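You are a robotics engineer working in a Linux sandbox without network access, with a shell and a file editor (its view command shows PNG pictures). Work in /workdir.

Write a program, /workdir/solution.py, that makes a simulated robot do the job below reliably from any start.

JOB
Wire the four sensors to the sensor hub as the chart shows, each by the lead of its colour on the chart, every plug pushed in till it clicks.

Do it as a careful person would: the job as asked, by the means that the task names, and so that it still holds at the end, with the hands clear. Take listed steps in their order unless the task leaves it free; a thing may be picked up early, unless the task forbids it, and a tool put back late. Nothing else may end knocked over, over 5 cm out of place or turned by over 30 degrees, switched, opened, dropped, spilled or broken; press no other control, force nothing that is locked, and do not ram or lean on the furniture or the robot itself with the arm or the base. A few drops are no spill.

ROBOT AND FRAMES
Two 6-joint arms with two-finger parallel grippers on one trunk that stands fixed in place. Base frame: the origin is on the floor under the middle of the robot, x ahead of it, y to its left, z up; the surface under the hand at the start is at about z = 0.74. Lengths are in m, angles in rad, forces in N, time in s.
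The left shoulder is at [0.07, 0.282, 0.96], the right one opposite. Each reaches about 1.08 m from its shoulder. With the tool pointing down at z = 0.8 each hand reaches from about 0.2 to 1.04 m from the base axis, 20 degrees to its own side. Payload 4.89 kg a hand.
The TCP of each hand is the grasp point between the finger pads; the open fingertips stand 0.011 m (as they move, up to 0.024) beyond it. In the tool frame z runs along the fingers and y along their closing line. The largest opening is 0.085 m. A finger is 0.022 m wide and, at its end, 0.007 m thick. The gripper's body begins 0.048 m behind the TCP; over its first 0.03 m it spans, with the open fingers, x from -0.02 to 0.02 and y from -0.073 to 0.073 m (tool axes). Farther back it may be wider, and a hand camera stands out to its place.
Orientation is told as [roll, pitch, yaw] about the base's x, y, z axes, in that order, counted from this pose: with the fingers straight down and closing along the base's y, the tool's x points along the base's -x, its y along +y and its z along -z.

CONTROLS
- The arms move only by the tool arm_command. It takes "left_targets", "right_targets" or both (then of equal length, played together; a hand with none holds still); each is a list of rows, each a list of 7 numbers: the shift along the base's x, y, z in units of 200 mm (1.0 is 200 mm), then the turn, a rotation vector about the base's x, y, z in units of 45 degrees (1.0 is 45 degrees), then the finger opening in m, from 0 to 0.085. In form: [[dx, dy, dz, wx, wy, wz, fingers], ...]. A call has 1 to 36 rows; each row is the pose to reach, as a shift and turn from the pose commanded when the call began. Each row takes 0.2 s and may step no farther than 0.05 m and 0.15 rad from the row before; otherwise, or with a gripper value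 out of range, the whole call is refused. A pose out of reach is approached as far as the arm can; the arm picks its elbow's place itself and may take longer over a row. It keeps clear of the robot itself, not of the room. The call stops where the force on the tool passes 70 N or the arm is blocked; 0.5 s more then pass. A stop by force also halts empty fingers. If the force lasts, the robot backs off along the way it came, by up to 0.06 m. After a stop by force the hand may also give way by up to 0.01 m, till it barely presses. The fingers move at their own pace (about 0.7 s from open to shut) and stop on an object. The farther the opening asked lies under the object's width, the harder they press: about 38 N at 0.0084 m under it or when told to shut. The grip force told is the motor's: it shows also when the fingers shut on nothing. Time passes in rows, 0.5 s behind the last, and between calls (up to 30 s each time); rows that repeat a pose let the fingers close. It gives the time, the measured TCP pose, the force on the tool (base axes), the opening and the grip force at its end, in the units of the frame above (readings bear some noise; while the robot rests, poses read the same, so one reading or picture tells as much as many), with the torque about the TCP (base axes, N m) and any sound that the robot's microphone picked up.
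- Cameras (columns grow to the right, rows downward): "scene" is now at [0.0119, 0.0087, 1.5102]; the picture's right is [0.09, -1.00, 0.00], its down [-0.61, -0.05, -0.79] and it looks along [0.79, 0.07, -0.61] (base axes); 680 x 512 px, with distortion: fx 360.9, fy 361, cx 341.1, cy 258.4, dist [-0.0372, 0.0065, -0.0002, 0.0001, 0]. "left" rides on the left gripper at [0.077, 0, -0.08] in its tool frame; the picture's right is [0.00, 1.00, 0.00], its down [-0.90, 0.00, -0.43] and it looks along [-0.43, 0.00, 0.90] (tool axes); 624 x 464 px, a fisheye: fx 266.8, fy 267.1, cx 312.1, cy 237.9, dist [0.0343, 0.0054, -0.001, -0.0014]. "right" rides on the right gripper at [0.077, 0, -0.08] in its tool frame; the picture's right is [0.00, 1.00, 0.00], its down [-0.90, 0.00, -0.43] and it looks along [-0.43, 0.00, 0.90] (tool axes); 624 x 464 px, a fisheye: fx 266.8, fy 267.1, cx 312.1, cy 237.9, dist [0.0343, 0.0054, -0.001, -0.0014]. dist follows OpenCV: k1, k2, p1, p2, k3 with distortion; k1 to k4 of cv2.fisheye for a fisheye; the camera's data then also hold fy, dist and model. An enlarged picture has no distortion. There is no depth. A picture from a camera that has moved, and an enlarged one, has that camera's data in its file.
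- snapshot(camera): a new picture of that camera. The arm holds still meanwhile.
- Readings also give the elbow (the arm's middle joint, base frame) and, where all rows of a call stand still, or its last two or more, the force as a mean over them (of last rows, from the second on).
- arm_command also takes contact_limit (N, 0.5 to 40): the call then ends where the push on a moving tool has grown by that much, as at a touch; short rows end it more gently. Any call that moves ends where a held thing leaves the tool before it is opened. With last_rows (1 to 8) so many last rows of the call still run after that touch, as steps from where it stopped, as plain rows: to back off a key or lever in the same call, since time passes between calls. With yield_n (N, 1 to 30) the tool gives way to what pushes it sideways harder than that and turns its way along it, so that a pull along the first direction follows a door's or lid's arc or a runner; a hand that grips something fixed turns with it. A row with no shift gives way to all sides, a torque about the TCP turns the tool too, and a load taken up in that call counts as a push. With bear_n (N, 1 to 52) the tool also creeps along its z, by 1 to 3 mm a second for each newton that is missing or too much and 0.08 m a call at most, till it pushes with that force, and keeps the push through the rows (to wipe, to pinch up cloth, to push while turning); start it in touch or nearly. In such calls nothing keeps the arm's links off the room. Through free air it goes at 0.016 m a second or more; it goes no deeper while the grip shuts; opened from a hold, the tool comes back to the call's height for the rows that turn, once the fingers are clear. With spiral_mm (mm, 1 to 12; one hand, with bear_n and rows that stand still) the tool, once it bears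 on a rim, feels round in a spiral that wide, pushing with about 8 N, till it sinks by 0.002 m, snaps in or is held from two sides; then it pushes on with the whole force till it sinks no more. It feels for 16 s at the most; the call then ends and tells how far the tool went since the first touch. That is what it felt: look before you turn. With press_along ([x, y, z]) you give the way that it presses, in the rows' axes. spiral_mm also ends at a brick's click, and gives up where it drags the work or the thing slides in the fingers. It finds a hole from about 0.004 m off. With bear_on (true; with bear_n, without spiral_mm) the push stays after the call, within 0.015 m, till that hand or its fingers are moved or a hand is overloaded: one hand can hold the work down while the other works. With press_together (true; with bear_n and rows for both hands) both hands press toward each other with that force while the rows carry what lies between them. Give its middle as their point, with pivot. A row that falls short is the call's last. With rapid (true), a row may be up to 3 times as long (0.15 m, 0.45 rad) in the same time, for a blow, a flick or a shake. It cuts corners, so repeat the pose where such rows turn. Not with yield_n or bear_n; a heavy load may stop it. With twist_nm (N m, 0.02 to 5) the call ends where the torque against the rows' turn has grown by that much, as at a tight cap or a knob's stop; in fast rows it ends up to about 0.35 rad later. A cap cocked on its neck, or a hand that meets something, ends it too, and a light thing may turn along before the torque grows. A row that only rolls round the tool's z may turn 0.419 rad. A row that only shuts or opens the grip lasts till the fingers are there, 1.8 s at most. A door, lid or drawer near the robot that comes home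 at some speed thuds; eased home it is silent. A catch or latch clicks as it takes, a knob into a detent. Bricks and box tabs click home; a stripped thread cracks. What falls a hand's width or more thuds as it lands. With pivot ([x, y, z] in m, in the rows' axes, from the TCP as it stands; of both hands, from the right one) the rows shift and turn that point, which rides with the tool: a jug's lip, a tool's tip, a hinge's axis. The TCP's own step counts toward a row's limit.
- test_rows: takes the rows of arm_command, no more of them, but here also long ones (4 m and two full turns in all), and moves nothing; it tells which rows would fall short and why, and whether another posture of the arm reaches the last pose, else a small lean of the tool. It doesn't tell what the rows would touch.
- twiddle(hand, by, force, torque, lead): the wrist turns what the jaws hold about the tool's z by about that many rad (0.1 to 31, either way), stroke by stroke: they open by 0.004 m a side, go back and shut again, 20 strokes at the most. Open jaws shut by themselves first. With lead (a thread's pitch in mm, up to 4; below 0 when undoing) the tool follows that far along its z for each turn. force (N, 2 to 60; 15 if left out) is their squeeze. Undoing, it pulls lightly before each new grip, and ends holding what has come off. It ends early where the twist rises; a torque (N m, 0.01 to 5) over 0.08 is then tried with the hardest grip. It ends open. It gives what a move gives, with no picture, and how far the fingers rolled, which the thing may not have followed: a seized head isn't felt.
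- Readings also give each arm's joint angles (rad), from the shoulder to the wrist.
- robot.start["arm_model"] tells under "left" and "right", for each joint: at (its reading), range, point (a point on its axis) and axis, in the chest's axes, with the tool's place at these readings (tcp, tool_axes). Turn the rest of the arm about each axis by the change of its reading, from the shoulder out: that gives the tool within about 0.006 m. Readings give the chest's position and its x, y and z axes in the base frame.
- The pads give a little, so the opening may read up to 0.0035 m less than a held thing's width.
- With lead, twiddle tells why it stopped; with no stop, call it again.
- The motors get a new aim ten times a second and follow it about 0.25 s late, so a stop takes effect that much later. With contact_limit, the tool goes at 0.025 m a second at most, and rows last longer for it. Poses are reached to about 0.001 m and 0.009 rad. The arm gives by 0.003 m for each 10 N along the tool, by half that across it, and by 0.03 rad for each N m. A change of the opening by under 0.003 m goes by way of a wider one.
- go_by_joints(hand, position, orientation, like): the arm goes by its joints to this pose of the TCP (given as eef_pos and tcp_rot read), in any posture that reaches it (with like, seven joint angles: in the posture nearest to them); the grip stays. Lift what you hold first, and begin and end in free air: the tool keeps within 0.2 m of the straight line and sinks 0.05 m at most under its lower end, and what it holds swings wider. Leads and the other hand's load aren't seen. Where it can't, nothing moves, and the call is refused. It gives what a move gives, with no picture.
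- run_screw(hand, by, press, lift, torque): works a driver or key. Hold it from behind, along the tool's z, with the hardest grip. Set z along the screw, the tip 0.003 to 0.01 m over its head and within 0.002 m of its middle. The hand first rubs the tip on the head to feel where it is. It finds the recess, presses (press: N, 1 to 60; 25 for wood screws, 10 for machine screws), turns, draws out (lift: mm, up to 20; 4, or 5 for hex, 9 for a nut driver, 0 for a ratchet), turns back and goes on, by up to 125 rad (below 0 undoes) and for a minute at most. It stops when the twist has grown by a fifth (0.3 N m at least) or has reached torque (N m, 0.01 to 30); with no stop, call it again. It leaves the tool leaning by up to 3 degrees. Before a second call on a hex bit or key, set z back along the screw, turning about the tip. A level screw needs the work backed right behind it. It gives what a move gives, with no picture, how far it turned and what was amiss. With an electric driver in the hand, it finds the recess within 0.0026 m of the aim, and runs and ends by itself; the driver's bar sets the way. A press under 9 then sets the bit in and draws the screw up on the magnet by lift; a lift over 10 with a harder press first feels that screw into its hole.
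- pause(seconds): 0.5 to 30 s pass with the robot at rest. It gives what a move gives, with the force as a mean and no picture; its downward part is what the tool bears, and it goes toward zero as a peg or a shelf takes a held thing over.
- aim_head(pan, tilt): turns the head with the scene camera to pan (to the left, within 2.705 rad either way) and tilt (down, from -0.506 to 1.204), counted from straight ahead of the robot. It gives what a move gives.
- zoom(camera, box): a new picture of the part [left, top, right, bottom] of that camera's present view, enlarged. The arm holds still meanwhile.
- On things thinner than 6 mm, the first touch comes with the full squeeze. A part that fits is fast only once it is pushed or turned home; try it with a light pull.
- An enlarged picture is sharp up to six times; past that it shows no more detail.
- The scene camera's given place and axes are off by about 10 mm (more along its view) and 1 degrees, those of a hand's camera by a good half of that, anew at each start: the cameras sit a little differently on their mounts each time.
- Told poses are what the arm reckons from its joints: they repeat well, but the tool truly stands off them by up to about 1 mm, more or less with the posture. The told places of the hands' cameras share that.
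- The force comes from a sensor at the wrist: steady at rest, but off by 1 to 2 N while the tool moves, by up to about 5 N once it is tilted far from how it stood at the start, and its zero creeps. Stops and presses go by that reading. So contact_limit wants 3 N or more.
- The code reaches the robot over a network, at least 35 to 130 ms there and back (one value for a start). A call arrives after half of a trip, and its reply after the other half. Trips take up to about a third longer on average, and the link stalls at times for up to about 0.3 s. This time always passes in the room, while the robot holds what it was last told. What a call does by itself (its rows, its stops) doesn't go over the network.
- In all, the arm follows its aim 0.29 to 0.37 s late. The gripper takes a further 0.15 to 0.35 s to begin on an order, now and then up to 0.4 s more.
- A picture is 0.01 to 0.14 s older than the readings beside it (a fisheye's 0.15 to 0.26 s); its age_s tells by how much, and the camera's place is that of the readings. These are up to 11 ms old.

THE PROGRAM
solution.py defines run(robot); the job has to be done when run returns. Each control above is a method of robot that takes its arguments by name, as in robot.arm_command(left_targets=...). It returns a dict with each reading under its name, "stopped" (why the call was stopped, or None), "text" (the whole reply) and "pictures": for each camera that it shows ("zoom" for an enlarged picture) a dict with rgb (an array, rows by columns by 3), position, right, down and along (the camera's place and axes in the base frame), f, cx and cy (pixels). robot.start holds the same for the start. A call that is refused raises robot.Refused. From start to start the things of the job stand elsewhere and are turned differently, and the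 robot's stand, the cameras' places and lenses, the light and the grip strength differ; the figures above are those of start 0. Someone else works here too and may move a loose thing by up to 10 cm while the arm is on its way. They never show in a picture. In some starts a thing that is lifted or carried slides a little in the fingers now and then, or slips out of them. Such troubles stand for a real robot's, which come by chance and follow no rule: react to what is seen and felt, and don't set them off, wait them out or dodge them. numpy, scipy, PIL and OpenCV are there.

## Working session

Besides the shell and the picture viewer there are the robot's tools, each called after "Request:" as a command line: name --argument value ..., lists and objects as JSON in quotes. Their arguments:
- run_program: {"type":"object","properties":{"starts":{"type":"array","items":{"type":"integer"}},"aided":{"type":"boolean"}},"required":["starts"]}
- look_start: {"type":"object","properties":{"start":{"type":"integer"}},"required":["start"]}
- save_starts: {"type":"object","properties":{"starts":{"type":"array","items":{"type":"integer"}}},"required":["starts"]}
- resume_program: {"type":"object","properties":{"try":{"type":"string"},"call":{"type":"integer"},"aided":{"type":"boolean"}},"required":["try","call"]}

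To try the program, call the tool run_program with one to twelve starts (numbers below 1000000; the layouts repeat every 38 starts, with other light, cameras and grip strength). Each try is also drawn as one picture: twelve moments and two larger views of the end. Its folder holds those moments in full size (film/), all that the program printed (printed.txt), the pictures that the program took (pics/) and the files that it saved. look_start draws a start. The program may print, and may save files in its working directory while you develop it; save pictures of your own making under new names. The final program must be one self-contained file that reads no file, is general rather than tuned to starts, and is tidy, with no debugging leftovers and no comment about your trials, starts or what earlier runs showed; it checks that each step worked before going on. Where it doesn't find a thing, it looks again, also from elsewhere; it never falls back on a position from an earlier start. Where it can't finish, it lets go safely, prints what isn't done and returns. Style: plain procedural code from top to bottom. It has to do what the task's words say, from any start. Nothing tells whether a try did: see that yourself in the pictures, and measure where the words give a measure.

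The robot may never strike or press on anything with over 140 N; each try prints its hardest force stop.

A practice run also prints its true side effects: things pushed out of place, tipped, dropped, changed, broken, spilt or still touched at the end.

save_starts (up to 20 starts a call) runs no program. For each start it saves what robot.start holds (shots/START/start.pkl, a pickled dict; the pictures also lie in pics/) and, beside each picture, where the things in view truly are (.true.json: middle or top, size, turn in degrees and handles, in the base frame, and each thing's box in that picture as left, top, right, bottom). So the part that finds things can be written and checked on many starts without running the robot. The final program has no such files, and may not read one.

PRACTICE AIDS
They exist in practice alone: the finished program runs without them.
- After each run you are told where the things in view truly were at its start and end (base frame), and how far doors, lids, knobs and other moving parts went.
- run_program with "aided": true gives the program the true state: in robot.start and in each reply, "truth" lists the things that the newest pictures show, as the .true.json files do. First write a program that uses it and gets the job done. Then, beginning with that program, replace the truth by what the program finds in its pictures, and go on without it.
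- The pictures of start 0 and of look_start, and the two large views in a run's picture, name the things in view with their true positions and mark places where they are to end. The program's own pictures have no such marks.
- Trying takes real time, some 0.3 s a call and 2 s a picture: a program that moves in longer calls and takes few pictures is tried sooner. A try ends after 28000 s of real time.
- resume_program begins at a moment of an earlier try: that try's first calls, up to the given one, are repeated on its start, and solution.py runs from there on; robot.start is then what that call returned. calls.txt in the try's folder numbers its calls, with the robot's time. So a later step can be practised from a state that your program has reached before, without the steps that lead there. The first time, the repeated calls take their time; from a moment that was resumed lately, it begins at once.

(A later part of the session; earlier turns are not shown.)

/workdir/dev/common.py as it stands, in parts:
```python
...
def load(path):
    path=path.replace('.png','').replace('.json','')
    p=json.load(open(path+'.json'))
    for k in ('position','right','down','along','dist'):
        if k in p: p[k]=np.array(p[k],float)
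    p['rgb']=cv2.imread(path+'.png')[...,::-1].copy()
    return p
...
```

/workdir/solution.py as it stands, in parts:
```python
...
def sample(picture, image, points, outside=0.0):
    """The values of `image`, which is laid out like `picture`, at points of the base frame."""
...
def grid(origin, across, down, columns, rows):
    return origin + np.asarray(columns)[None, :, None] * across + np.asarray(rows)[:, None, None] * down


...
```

Request:
run_program --starts '[2024,2025,2026,2027,2028,2029,2030,2031,2032,2033,2034,2035]'

```text
start 2024: the program ran to its end; ended at 683 s after 306 calls; force stops 0; side effects: none; picture: runs/046_start2024/film.png
truly, at the start (base frame, m): yellow lead middle [0.769, -0.321, 0.744]; yellow plug middle [0.743, -0.175, 0.748], turned 15.0 degrees; yellow plug middle [0.792, -0.178, 0.748], turned 15.0 degrees; green lead middle [0.668, 0.17, 0.743]; green plug middle [0.632, 0.018, 0.748], turned 175.0 degrees; green plug middle [0.679, 0.03, 0.748], turned 174.0 degrees; red lead middle [0.747, -0.235, 0.743]; red plug middle [0.723, -0.086, 0.748], turned -172.0 degrees; red plug middle [0.771, -0.094, 0.748], turned 10.0 degrees; blue lead middle [0.772, 0.168, 0.743]; blue plug middle [0.728, 0.028, 0.748], turned 157.0 degrees; blue plug middle [0.777, 0.024, 0.748], turned -23.0 degrees
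truly, at the end (base frame, m): yellow lead middle [0.676, 0.172, 0.764]; yellow plug middle [0.8, 0.31, 0.793], turned -84.0 degrees; yellow plug middle [0.8, 0.018, 0.793], turned 129.0 degrees; green lead middle [0.688, 0.066, 0.771]; green plug middle [0.8, 0.195, 0.793], turned 2.0 degrees; green plug middle [0.8, -0.054, 0.794], turned 42.0 degrees; red lead middle [0.692, -0.069, 0.77]; red plug middle [0.8, -0.195, 0.793], turned -96.0 degrees; red plug middle [0.8, 0.054, 0.794], turned 103.0 degrees; blue lead middle [0.666, -0.21, 0.765]; blue plug middle [0.799, -0.31, 0.794], turned -22.0 degrees; blue plug middle [0.799, -0.09, 0.793], turned 70.0 degrees

start 2025: the program ran to its end; ended at 614 s after 285 calls; force stops 0; side effects: none; picture: runs/046_start2025/film.png
truly, at the start (base frame, m): yellow lead middle [0.645, -0.133, 0.743]; yellow plug middle [0.611, 0.019, 0.748], turned 19.0 degrees; yellow plug middle [0.658, 0.006, 0.748], turned 5.0 degrees; green lead middle [0.694, 0.349, 0.743]; green plug middle [0.631, 0.206, 0.748], turned 164.0 degrees; green plug middle [0.68, 0.209, 0.748], turned -171.0 degrees; red lead middle [0.728, -0.135, 0.743]; red plug middle [0.708, 0.019, 0.748], turned 0.0 degrees; red plug middle [0.754, 0.003, 0.748], turned 0.0 degrees; blue lead middle [0.719, 0.247, 0.744]; blue plug middle [0.693, 0.093, 0.748], turned 178.0 degrees; blue plug middle [0.74, 0.108, 0.748], turned -1.0 degrees
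truly, at the end (base frame, m): yellow lead middle [0.676, 0.212, 0.764]; yellow plug middle [0.8, 0.36, 0.793], turned -99.0 degrees; yellow plug middle [0.8, 0.068, 0.793], turned 94.0 degrees; green lead middle [0.689, 0.118, 0.771]; green plug middle [0.8, 0.245, 0.793], turned 10.0 degrees; green plug middle [0.799, -0.004, 0.794], turned 32.0 degrees; red lead middle [0.691, -0.017, 0.77]; red plug middle [0.8, -0.145, 0.793], turned -120.0 degrees; red plug middle [0.8, 0.104, 0.793], turned 91.0 degrees; blue lead middle [0.665, -0.146, 0.765]; blue plug middle [0.799, -0.26, 0.793], turned -79.0 degrees; blue plug middle [0.8, -0.04, 0.793], turned 91.0 degrees

start 2026: the program ran to its end; ended at 617 s after 272 calls; force stops 0; side effects: none; picture: runs/046_start2026/film.png
truly, at the start (base frame, m): yellow lead middle [0.71, -0.208, 0.745]; yellow plug middle [0.613, -0.088, 0.748], turned 24.0 degrees; yellow plug middle [0.681, -0.064, 0.748], turned -134.0 degrees; green lead middle [0.678, 0.256, 0.743]; green plug middle [0.627, 0.108, 0.748], turned 169.0 degrees; green plug middle [0.675, 0.115, 0.748], turned 169.0 degrees; red lead middle [0.715, -0.193, 0.744]; red plug middle [0.722, -0.031, 0.748], turned -8.0 degrees; red plug middle [0.764, -0.071, 0.748], turned -12.0 degrees; blue lead middle [0.769, 0.324, 0.743]; blue plug middle [0.718, 0.188, 0.748], turned 151.0 degrees; blue plug middle [0.766, 0.179, 0.748], turned -29.0 degrees
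truly, at the end (base frame, m): yellow lead middle [0.676, 0.212, 0.766]; yellow plug middle [0.8, 0.36, 0.794], turned -99.0 degrees; yellow plug middle [0.799, 0.068, 0.794], turned 96.0 degrees; green lead middle [0.688, 0.117, 0.772]; green plug middle [0.8, 0.245, 0.794], turned -85.0 degrees; green plug middle [0.799, -0.004, 0.794], turned 83.0 degrees; red lead middle [0.692, -0.025, 0.772]; red plug middle [0.8, 0.104, 0.794], turned -83.0 degrees; red plug middle [0.799, -0.145, 0.793], turned -14.0 degrees; blue lead middle [0.666, -0.161, 0.766]; blue plug middle [0.799, -0.26, 0.794], turned -44.0 degrees; blue plug middle [0.799, -0.04, 0.794], turned 81.0 degrees

start 2027: the program ran to its end; ended at 612 s after 272 calls; force stops 0; side effects: none; picture: runs/046_start2027/film.png
truly, at the start (base frame, m): yellow lead middle [0.679, -0.295, 0.743]; yellow plug middle [0.625, -0.149, 0.748], turned 13.0 degrees; yellow plug middle [0.673, -0.155, 0.748], turned 12.0 degrees; green lead middle [0.626, 0.23, 0.743]; green plug middle [0.613, 0.075, 0.748], turned -177.0 degrees; green plug middle [0.658, 0.094, 0.748], turned -178.0 degrees; red lead middle [0.688, -0.175, 0.746]; red plug middle [0.737, -0.031, 0.748], turned -25.0 degrees; red plug middle [0.773, -0.065, 0.748], turned 154.0 degrees; blue lead middle [0.74, 0.277, 0.743]; blue plug middle [0.734, 0.121, 0.748], turned -174.0 degrees; blue plug middle [0.778, 0.142, 0.748], turned 6.0 degrees
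truly, at the end (base frame, m): yellow lead middle [0.676, 0.161, 0.765]; yellow plug middle [0.8, 0.309, 0.794], turned -103.0 degrees; yellow plug middle [0.799, 0.018, 0.794], turned 112.0 degrees; green lead middle [0.689, 0.066, 0.771]; green plug middle [0.799, 0.195, 0.794], turned -48.0 degrees; green plug middle [0.799, -0.054, 0.794], turned 57.0 degrees; red lead middle [0.696, -0.068, 0.773]; red plug middle [0.799, -0.195, 0.794], turned -166.0 degrees; red plug middle [0.799, 0.054, 0.794], turned 128.0 degrees; blue lead middle [0.665, -0.196, 0.765]; blue plug middle [0.799, -0.31, 0.793], turned -74.0 degrees; blue plug middle [0.799, -0.09, 0.794], turned 29.0 degrees

start 2028: the program ran to its end; ended at 651 s after 285 calls; force stops 0; side effects: none; picture: runs/046_start2028/film.png
truly, at the start (base frame, m): yellow lead middle [0.704, -0.278, 0.743]; yellow plug middle [0.626, -0.144, 0.748], turned -161.0 degrees; yellow plug middle [0.674, -0.142, 0.748], turned 22.0 degrees; green lead middle [0.585, 0.262, 0.739]; green plug middle [0.635, 0.114, 0.748], turned -152.0 degrees; green plug middle [0.668, 0.149, 0.748], turned -152.0 degrees; red lead middle [0.701, -0.208, 0.748]; red plug middle [0.684, -0.055, 0.748], turned -2.0 degrees; red plug middle [0.73, -0.072, 0.748], turned -1.0 degrees; blue lead middle [0.777, 0.233, 0.743]; blue plug middle [0.734, 0.098, 0.748], turned 148.0 degrees; blue plug middle [0.782, 0.088, 0.748], turned -32.0 degrees
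truly, at the end (base frame, m): yellow lead middle [0.676, 0.162, 0.765]; yellow plug middle [0.799, 0.31, 0.793], turned -101.0 degrees; yellow plug middle [0.8, 0.018, 0.793], turned 93.0 degrees; green lead middle [0.689, 0.066, 0.771]; green plug middle [0.799, 0.195, 0.794], turned 62.0 degrees; green plug middle [0.799, -0.054, 0.794], turned 59.0 degrees; red lead middle [0.698, -0.067, 0.772]; red plug middle [0.8, -0.195, 0.793], turned -127.0 degrees; red plug middle [0.799, 0.054, 0.794], turned 131.0 degrees; blue lead middle [0.667, -0.217, 0.767]; blue plug middle [0.799, -0.31, 0.794], turned -23.0 degrees; blue plug middle [0.799, -0.09, 0.794], turned 73.0 degrees

start 2029: the program ran to its end; ended at 610 s after 269 calls; force stops 0; side effects: none; picture: runs/046_start2029/film.png
truly, at the start (base frame, m): yellow lead middle [0.679, -0.319, 0.743]; yellow plug middle [0.628, -0.173, 0.748], turned 25.0 degrees; yellow plug middle [0.676, -0.18, 0.748], turned 11.0 degrees; green lead middle [0.685, 0.339, 0.745]; green plug middle [0.622, 0.197, 0.749], turned -88.0 degrees; green plug middle [0.662, 0.209, 0.748], turned -4.0 degrees; red lead middle [0.77, -0.3, 0.743]; red plug middle [0.743, -0.15, 0.748], turned -173.0 degrees; red plug middle [0.791, -0.159, 0.748], turned 9.0 degrees; blue lead middle [0.742, 0.238, 0.743]; blue plug middle [0.715, 0.086, 0.748], turned 175.0 degrees; blue plug middle [0.759, 0.098, 0.748], turned -1.0 degrees
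truly, at the end (base frame, m): yellow lead middle [0.676, 0.161, 0.764]; yellow plug middle [0.8, 0.31, 0.793], turned -90.0 degrees; yellow plug middle [0.8, 0.018, 0.793], turned 120.0 degrees; green lead middle [0.69, 0.074, 0.774]; green plug middle [0.8, -0.054, 0.793], turned -91.0 degrees; green plug middle [0.799, 0.195, 0.794], turned -163.0 degrees; red lead middle [0.69, -0.067, 0.772]; red plug middle [0.799, -0.195, 0.793], turned -177.0 degrees; red plug middle [0.8, 0.054, 0.794], turned 123.0 degrees; blue lead middle [0.665, -0.196, 0.764]; blue plug middle [0.799, -0.31, 0.794], turned -6.0 degrees; blue plug middle [0.8, -0.09, 0.793], turned 90.0 degrees

start 2030: the program ran to its end; ended at 621 s after 272 calls; force stops 0; side effects: none; picture: runs/046_start2030/film.png
truly, at the start (base frame, m): yellow lead middle [0.73, -0.176, 0.744]; yellow plug middle [0.678, -0.029, 0.748], turned 11.0 degrees; yellow plug middle [0.726, -0.037, 0.748], turned 8.0 degrees; green lead middle [0.712, 0.284, 0.743]; green plug middle [0.671, 0.134, 0.748], turned 173.0 degrees; green plug middle [0.718, 0.144, 0.748], turned 172.0 degrees; red lead middle [0.751, -0.239, 0.746]; red plug middle [0.792, -0.094, 0.748], turned -29.0 degrees; red plug middle [0.822, -0.115, 0.748], turned -28.0 degrees; blue lead middle [0.79, 0.174, 0.743]; blue plug middle [0.707, 0.042, 0.748], turned 156.0 degrees; blue plug middle [0.755, 0.038, 0.748], turned -24.0 degrees
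truly, at the end (base frame, m): yellow lead middle [0.726, 0.211, 0.765]; yellow plug middle [0.85, 0.36, 0.793], turned -99.0 degrees; yellow plug middle [0.849, 0.068, 0.794], turned 140.0 degrees; green lead middle [0.739, 0.117, 0.772]; green plug middle [0.849, 0.245, 0.794], turned 74.0 degrees; green plug middle [0.849, -0.004, 0.794], turned 44.0 degrees; red lead middle [0.74, -0.017, 0.772]; red plug middle [0.849, -0.145, 0.794], turned 155.0 degrees; red plug middle [0.849, 0.104, 0.794], turned 166.0 degrees; blue lead middle [0.715, -0.146, 0.765]; blue plug middle [0.849, -0.26, 0.794], turned -29.0 degrees; blue plug middle [0.849, -0.04, 0.794], turned 79.0 degrees

start 2031: the program ran to its end; ended at 605 s after 269 calls; force stops 0; side effects: none; picture: runs/046_start2031/film.png
truly, at the start (base frame, m): yellow lead middle [0.67, -0.3, 0.743]; yellow plug middle [0.636, -0.148, 0.748], turned 23.0 degrees; yellow plug middle [0.683, -0.161, 0.748], turned 5.0 degrees; green lead middle [0.617, 0.27, 0.743]; green plug middle [0.626, 0.115, 0.748], turned -169.0 degrees; green plug middle [0.668, 0.14, 0.748], turned -169.0 degrees; red lead middle [0.764, -0.147, 0.743]; red plug middle [0.713, -0.007, 0.748], turned -157.0 degrees; red plug middle [0.761, -0.003, 0.748], turned 24.0 degrees; blue lead middle [0.77, 0.239, 0.743]; blue plug middle [0.727, 0.096, 0.748], turned 160.0 degrees; blue plug middle [0.776, 0.095, 0.748], turned -20.0 degrees
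truly, at the end (base frame, m): yellow lead middle [0.676, 0.161, 0.764]; yellow plug middle [0.8, 0.31, 0.793], turned -103.0 degrees; yellow plug middle [0.8, 0.018, 0.793], turned 94.0 degrees; green lead middle [0.689, 0.067, 0.771]; green plug middle [0.8, 0.195, 0.793], turned 88.0 degrees; green plug middle [0.799, -0.054, 0.794], turned 26.0 degrees; red lead middle [0.691, -0.071, 0.771]; red plug middle [0.799, -0.195, 0.794], turned -145.0 degrees; red plug middle [0.8, 0.054, 0.794], turned 113.0 degrees; blue lead middle [0.665, -0.207, 0.765]; blue plug middle [0.799, -0.31, 0.794], turned 56.0 degrees; blue plug middle [0.8, -0.09, 0.793], turned 71.0 degrees

start 2032: the program ran to its end; ended at 684 s after 304 calls; force stops 0; side effects: none; picture: runs/046_start2032/film.png
truly, at the start (base frame, m): yellow lead middle [0.628, -0.257, 0.743]; yellow plug middle [0.64, -0.102, 0.748], turned 1.0 degrees; yellow plug middle [0.682, -0.128, 0.748], turned -13.0 degrees; green lead middle [0.591, 0.212, 0.742]; green plug middle [0.624, 0.059, 0.748], turned -162.0 degrees; green plug middle [0.662, 0.092, 0.748], turned -152.0 degrees; red lead middle [0.721, -0.183, 0.743]; red plug middle [0.741, -0.029, 0.748], turned -15.0 degrees; red plug middle [0.781, -0.057, 0.748], turned -15.0 degrees; blue lead middle [0.666, 0.207, 0.746]; blue plug middle [0.721, 0.065, 0.748], turned -155.0 degrees; blue plug middle [0.756, 0.097, 0.748], turned -151.0 degrees
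truly, at the end (base frame, m): yellow lead middle [0.676, 0.211, 0.765]; yellow plug middle [0.8, 0.359, 0.794], turned -99.0 degrees; yellow plug middle [0.799, 0.068, 0.794], turned 109.0 degrees; green lead middle [0.69, 0.113, 0.772]; green plug middle [0.799, 0.245, 0.794], turned -20.0 degrees; green plug middle [0.799, -0.004, 0.794], turned 30.0 degrees; red lead middle [0.689, -0.018, 0.772]; red plug middle [0.799, -0.145, 0.794], turned -116.0 degrees; red plug middle [0.8, 0.104, 0.793], turned 98.0 degrees; blue lead middle [0.666, -0.154, 0.768]; blue plug middle [0.8, -0.04, 0.793], turned -94.0 degrees; blue plug middle [0.799, -0.26, 0.793], turned 96.0 degrees

start 2033: the program ran to its end; ended at 740 s after 339 calls; force stops 0; side effects: none; picture: runs/046_start2033/film.png
truly, at the start (base frame, m): yellow lead middle [0.641, -0.153, 0.741]; yellow plug middle [0.67, 0.0, 0.748], turned -20.0 degrees; yellow plug middle [0.708, -0.031, 0.748], turned -20.0 degrees; green lead middle [0.75, 0.202, 0.743]; green plug middle [0.671, 0.067, 0.748], turned 157.0 degrees; green plug middle [0.72, 0.065, 0.748], turned 157.0 degrees; red lead middle [0.818, -0.096, 0.743]; red plug middle [0.77, 0.045, 0.748], turned -157.0 degrees; red plug middle [0.819, 0.048, 0.748], turned 24.0 degrees; blue lead middle [0.812, 0.318, 0.744]; blue plug middle [0.747, 0.187, 0.748], turned 147.0 degrees; blue plug middle [0.795, 0.175, 0.748], turned -33.0 degrees
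truly, at the end (base frame, m): yellow lead middle [0.727, 0.209, 0.765]; yellow plug middle [0.85, 0.359, 0.794], turned -102.0 degrees; yellow plug middle [0.85, 0.068, 0.793], turned -95.0 degrees; green lead middle [0.739, 0.116, 0.771]; green plug middle [0.85, 0.244, 0.794], turned -12.0 degrees; green plug middle [0.849, -0.004, 0.794], turned 53.0 degrees; red lead middle [0.741, -0.021, 0.77]; red plug middle [0.849, -0.145, 0.794], turned -148.0 degrees; red plug middle [0.85, 0.104, 0.793], turned 94.0 degrees; blue lead middle [0.716, -0.163, 0.765]; blue plug middle [0.85, -0.26, 0.793], turned -85.0 degrees; blue plug middle [0.85, -0.04, 0.793], turned 90.0 degrees

start 2034: the program ran to its end; ended at 635 s after 272 calls; force stops 0; side effects: none; picture: runs/046_start2034/film.png
truly, at the start (base frame, m): yellow lead middle [0.667, -0.226, 0.743]; yellow plug middle [0.634, -0.074, 0.748], turned 22.0 degrees; yellow plug middle [0.681, -0.087, 0.748], turned 4.0 degrees; green lead middle [0.59, 0.151, 0.74]; green plug middle [0.64, 0.003, 0.748], turned -152.0 degrees; green plug middle [0.673, 0.038, 0.748], turned -152.0 degrees; red lead middle [0.769, -0.226, 0.743]; red plug middle [0.728, -0.082, 0.748], turned -162.0 degrees; red plug middle [0.777, -0.083, 0.748], turned 19.0 degrees; blue lead middle [0.771, 0.284, 0.743]; blue plug middle [0.744, 0.134, 0.748], turned 171.0 degrees; blue plug middle [0.793, 0.143, 0.748], turned -9.0 degrees
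truly, at the end (base frame, m): yellow lead middle [0.676, 0.211, 0.766]; yellow plug middle [0.8, 0.36, 0.794], turned -99.0 degrees; yellow plug middle [0.8, 0.068, 0.794], turned 94.0 degrees; green lead middle [0.691, 0.127, 0.777]; green plug middle [0.799, -0.004, 0.794], turned -135.0 degrees; green plug middle [0.799, 0.245, 0.794], turned -128.0 degrees; red lead middle [0.686, -0.019, 0.775]; red plug middle [0.799, -0.145, 0.794], turned -113.0 degrees; red plug middle [0.8, 0.104, 0.793], turned 94.0 degrees; blue lead middle [0.665, -0.154, 0.764]; blue plug middle [0.799, -0.26, 0.794], turned 1.0 degrees; blue plug middle [0.8, -0.04, 0.793], turned 86.0 degrees

start 2035: the program ran to its end; ended at 644 s after 283 calls; force stops 0; side effects: none; picture: runs/046_start2035/film.png
truly, at the start (base frame, m): yellow lead middle [0.578, -0.145, 0.733]; yellow plug middle [0.612, 0.006, 0.748], turned -25.0 degrees; yellow plug middle [0.648, -0.028, 0.748], turned -24.0 degrees; green lead middle [0.607, 0.301, 0.743]; green plug middle [0.617, 0.146, 0.748], turned -168.0 degrees; green plug middle [0.659, 0.171, 0.748], turned -169.0 degrees; red lead middle [0.707, -0.138, 0.743]; red plug middle [0.716, 0.018, 0.748], turned -10.0 degrees; red plug middle [0.758, -0.007, 0.748], turned -10.0 degrees; blue lead middle [0.734, 0.309, 0.743]; blue plug middle [0.699, 0.158, 0.748], turned 175.0 degrees; blue plug middle [0.746, 0.169, 0.748], turned -5.0 degrees
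truly, at the end (base frame, m): yellow lead middle [0.676, 0.212, 0.765]; yellow plug middle [0.8, 0.36, 0.793], turned -155.0 degrees; yellow plug middle [0.8, 0.068, 0.794], turned 107.0 degrees; green lead middle [0.689, 0.117, 0.772]; green plug middle [0.8, 0.245, 0.794], turned -64.0 degrees; green plug middle [0.799, -0.004, 0.794], turned 38.0 degrees; red lead middle [0.691, -0.017, 0.771]; red plug middle [0.799, -0.145, 0.794], turned -170.0 degrees; red plug middle [0.8, 0.104, 0.794], turned 123.0 degrees; blue lead middle [0.665, -0.146, 0.765]; blue plug middle [0.799, -0.26, 0.794], turned -68.0 degrees; blue plug middle [0.799, -0.04, 0.794], turned 68.0 degrees
```

```bash
cd /workdir && cmp solution.py old/solution_046_final.py && cmp solution.py runs/046_start2024/solution.py && echo "solution.py is the file that ran"; for d in runs/046_start20*; do echo -n "${d##*start}: printed $(wc -c < $d/printed.txt); "; done; echo; grep -nE "open\(|imwrite|truth|pickle|LOG" solution.py; awk 'length>130' solution.py | wc -l
```

```text
solution.py is the file that ran
2024: printed 0; 2025: printed 0; 2026: printed 0; 2027: printed 0; 2028: printed 0; 2029: printed 0; 2030: printed 0; 2031: printed 0; 2032: printed 0; 2033: printed 0; 2034: printed 0; 2035: printed 0; 
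0
```

View /workdir/runs/046_start2033/film.png

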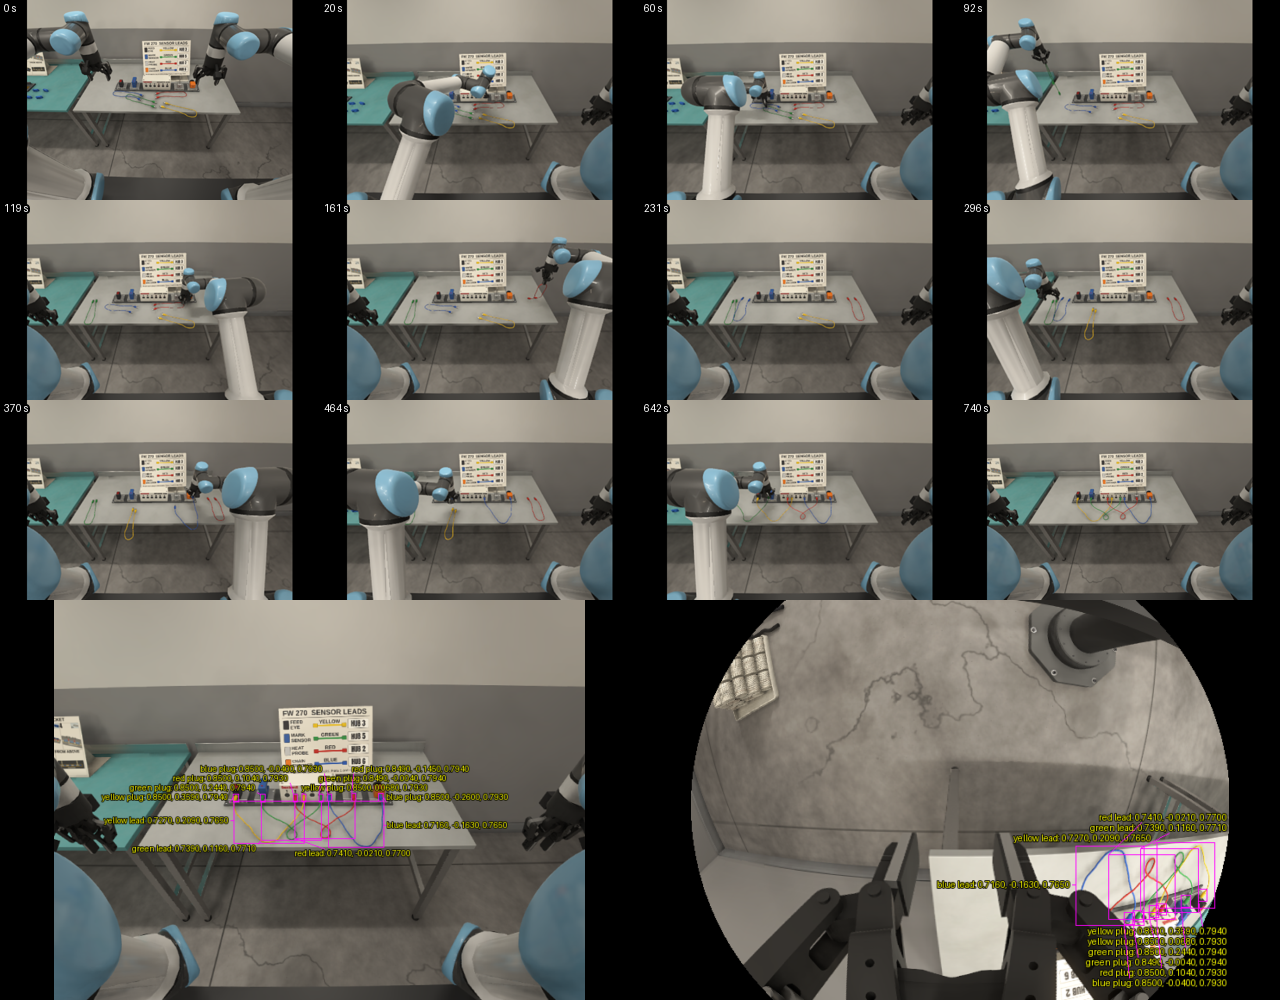

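```bash
cd /workdir && cat > /tmp/sheet.py <<'E'
import json,glob,cv2,numpy as np,sys
sys.path.insert(0,'/workdir')
import solution as S
def sheet(start,x0,y0,first=0,last=99):
    d='runs/046_start%d/pics/'%start
    P=[]
    for f in sorted(glob.glob(d+'*_zoom.json')):
        j=json.load(open(f))
        if j['position'][2]<1.4: continue
        p={k:(np.array(v) if isinstance(v,list) else v) for k,v in j.items()}
        p['n']=int(f.split('/')[-1][:3]); p['file']=f[:-4]+'png'; P.append(p)
    trip=[P[i:i+3] for i in range(len(P)-2) if P[i+2]['n']-P[i]['n']==2]
    G=S.grid(np.array([x0,y0,0.745]),np.array([0,-1.,0]),np.array([-1.,0,0]),np.arange(-0.66,0.66,0.002),np.arange(-0.1,0.33,0.002))
    out=[]
    for k,t in enumerate(trip):
        if not first<=k<=last: continue
        a,b,c=[S.sample(p,cv2.imread(p['file']),G) for p in t]
        im=np.ascontiguousarray(np.hstack([a[:,:225],b[:,225:435],c[:,435:]]))
        cv2.putText(im,'%d #%d'%(start,k),(5,18),0,0.55,(0,255,255),2); out.append(im)
    while len(out)%2: out.append(out[0]*0)
    print(start,len(trip),'surveys')
    return np.vstack([np.hstack(out[i:i+2]) for i in range(0,len(out),2)])
cv2.imwrite('v/a.png',sheet(2033,0.865,0.05,5))
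cv2.imwrite('v/b.png',sheet(2024,0.815,0.0))
cv2.imwrite('v/c.png',sheet(2032,0.815,0.05))
E
python /tmp/sheet.py; rm -rf __pycache__
```

```text
2033 20 surveys
2024 17 surveys
2032 17 surveys
```

View /workdir/v/a.png

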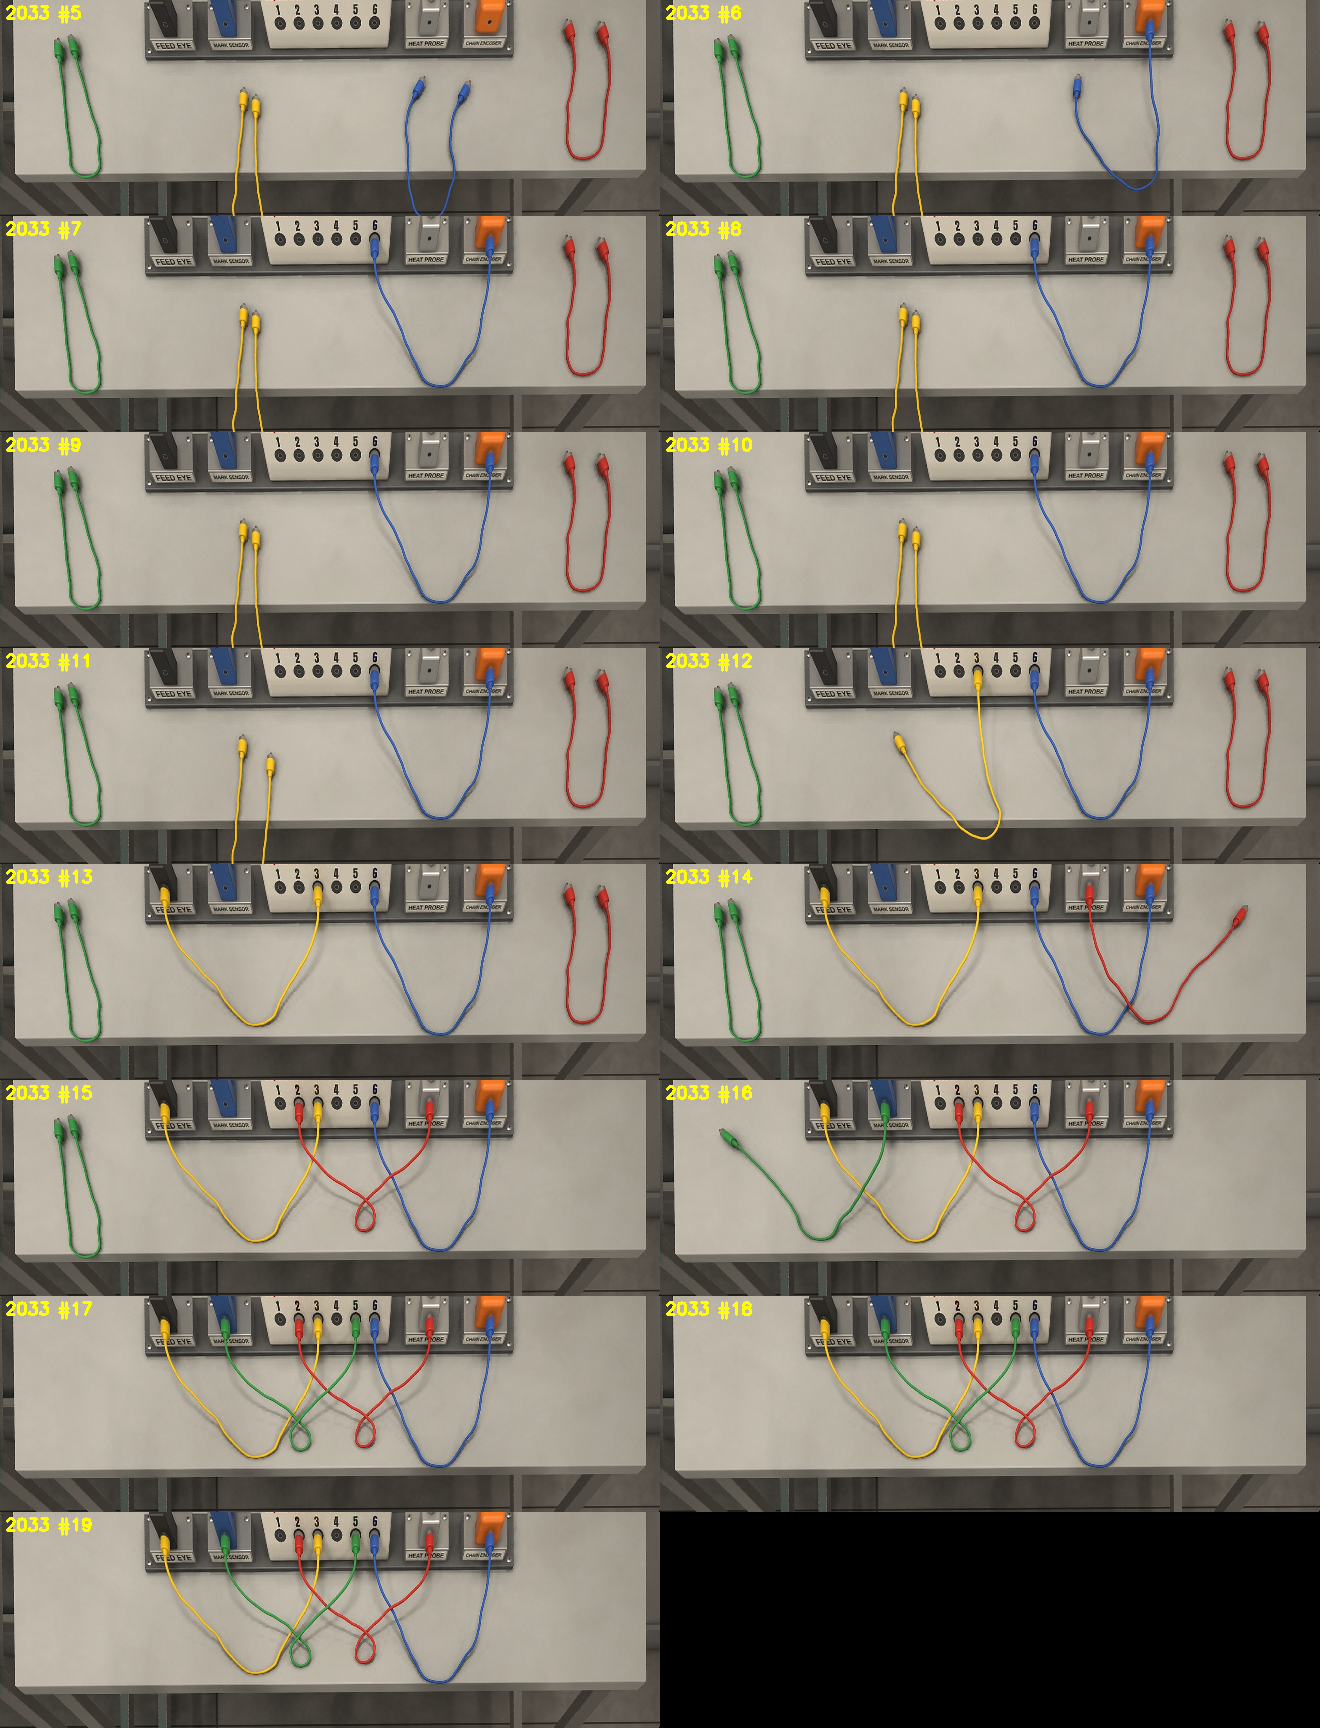

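View /workdir/v/b.png

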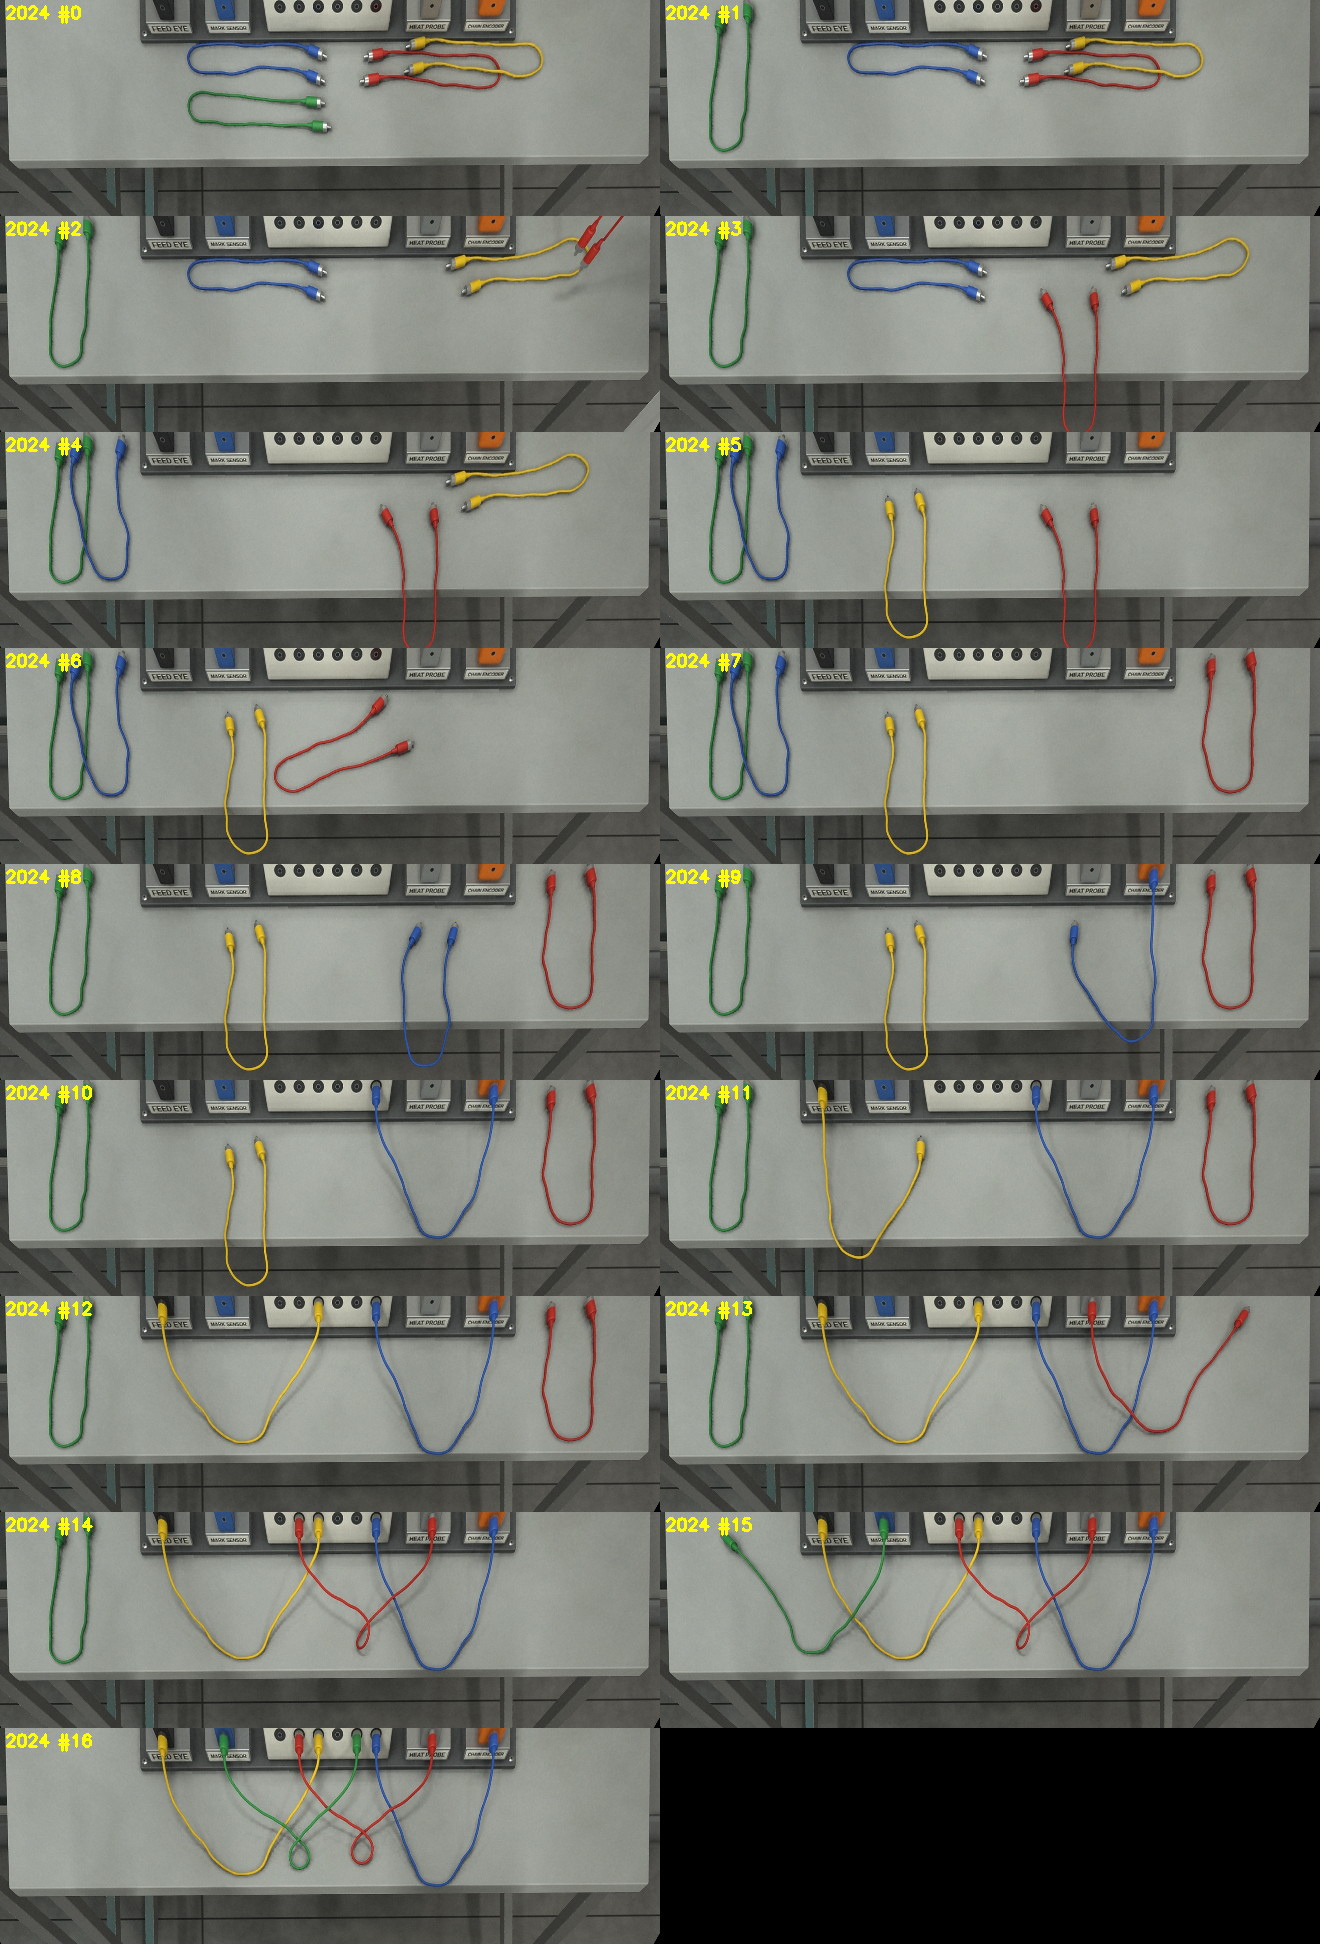

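View /workdir/v/c.png

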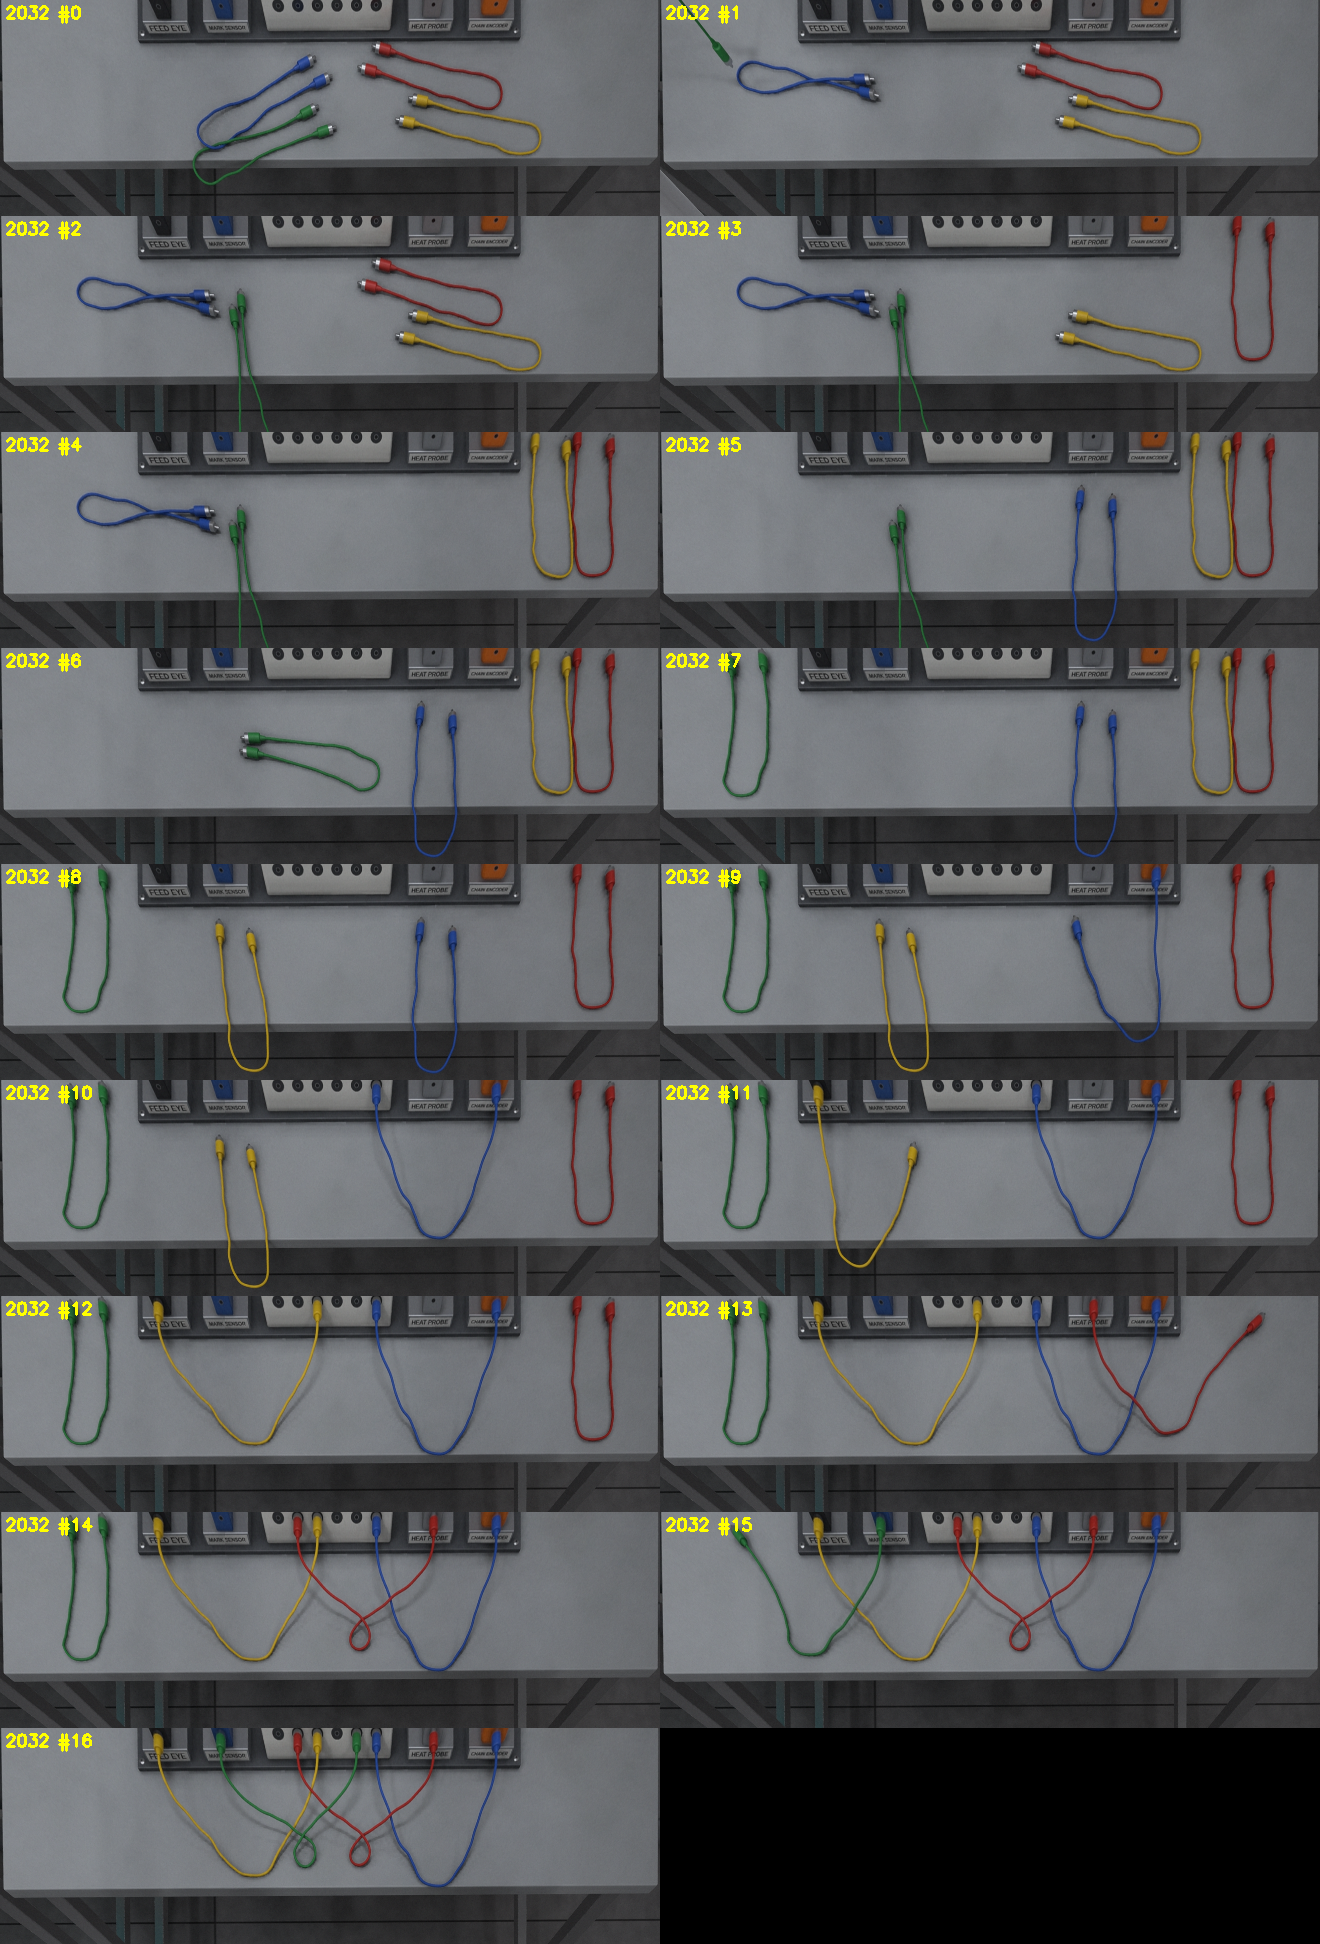

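```bash
cd /workdir && awk '$2>=405 && $2<=520 {printf "%s %s %s; ", $1,$2,substr($4,1,4)}' runs/046_start2033/calls.txt; echo; python - <<'E'
import json,glob,cv2,numpy as np
d='runs/046_start2033/pics/'
seq=[]
for f in sorted(glob.glob(d+'*_zoom.json')):
    j=json.load(open(f)); seq.append((int(f.split('/')[-1][:3]),j['position'][2]>1.4,np.round(j['position'],3).tolist(),f))
H=[s for s in seq if not s[1] and 180<s[0]<270]
for s in H: print(s[0],s[2])
ims=[]
for s in H[:8]:
    im=cv2.resize(cv2.imread(s[3][:-4]+'png')[::-1,::-1],(400,400)); cv2.putText(im,str(s[0]),(5,22),0,0.7,(0,255,255),2); ims.append(im)
while len(ims)%4: ims.append(ims[0]*0)
cv2.imwrite('v/a.png',np.vstack([np.hstack(ims[i:i+4]) for i in range(0,len(ims),4)]))
E
```

```text
156 406.8 arm_; 157 408.9 arm_; 158 411.1 arm_; 159 413.1 arm_; 160 417.2 arm_; 161 417.2 zoom; 162 417.4 zoom; 163 417.5 zoom; 164 422.8 arm_; 165 422.9 zoom; 166 425.9 arm_; 167 427.6 arm_; 168 428.6 arm_; 169 430.6 arm_; 170 433.9 arm_; 171 433.9 zoom; 172 434.1 zoom; 173 434.2 zoom; 174 439.4 arm_; 175 439.5 zoom; 176 442.6 arm_; 177 444.4 arm_; 178 445.3 arm_; 179 447.3 arm_; 180 450.6 arm_; 181 450.7 zoom; 182 450.8 zoom; 183 450.9 zoom; 184 456.2 arm_; 185 456.3 zoom; 186 459.4 arm_; 187 460.7 arm_; 188 461.6 arm_; 189 463.6 arm_; 190 466.7 arm_; 191 466.8 zoom; 192 466.9 zoom; 193 467.0 zoom; 194 472.4 arm_; 195 472.5 zoom; 196 475.4 arm_; 197 477.5 arm_; 198 478.4 arm_; 199 480.0 arm_; 200 483.1 arm_; 201 484.2 arm_; 202 485.6 arm_; 203 487.5 arm_; 204 490.9 arm_; 205 490.9 zoom; 206 491.0 zoom; 207 491.2 zoom; 208 496.2 arm_; 209 496.2 zoom; 210 499.3 arm_; 211 501.4 arm_; 212 502.3 arm_; 213 503.7 arm_; 214 506.6 arm_; 215 508.6 arm_; 216 508.6 zoom; 217 510.4 arm_; 218 512.6 arm_; 219 514.7 arm_; 220 517.1 arm_; 221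 519.1 arm_; 
183 [0.772, -0.128, 0.996]
190 [0.713, -0.04, 0.876]
202 [0.732, 0.199, 0.996]
213 [0.732, 0.199, 0.997]
223 [0.748, 0.226, 0.997]
234 [0.732, 0.199, 0.997]
249 [0.711, 0.17, 0.997]
256 [0.712, 0.069, 0.877]
268 [0.757, 0.231, 0.998]
```

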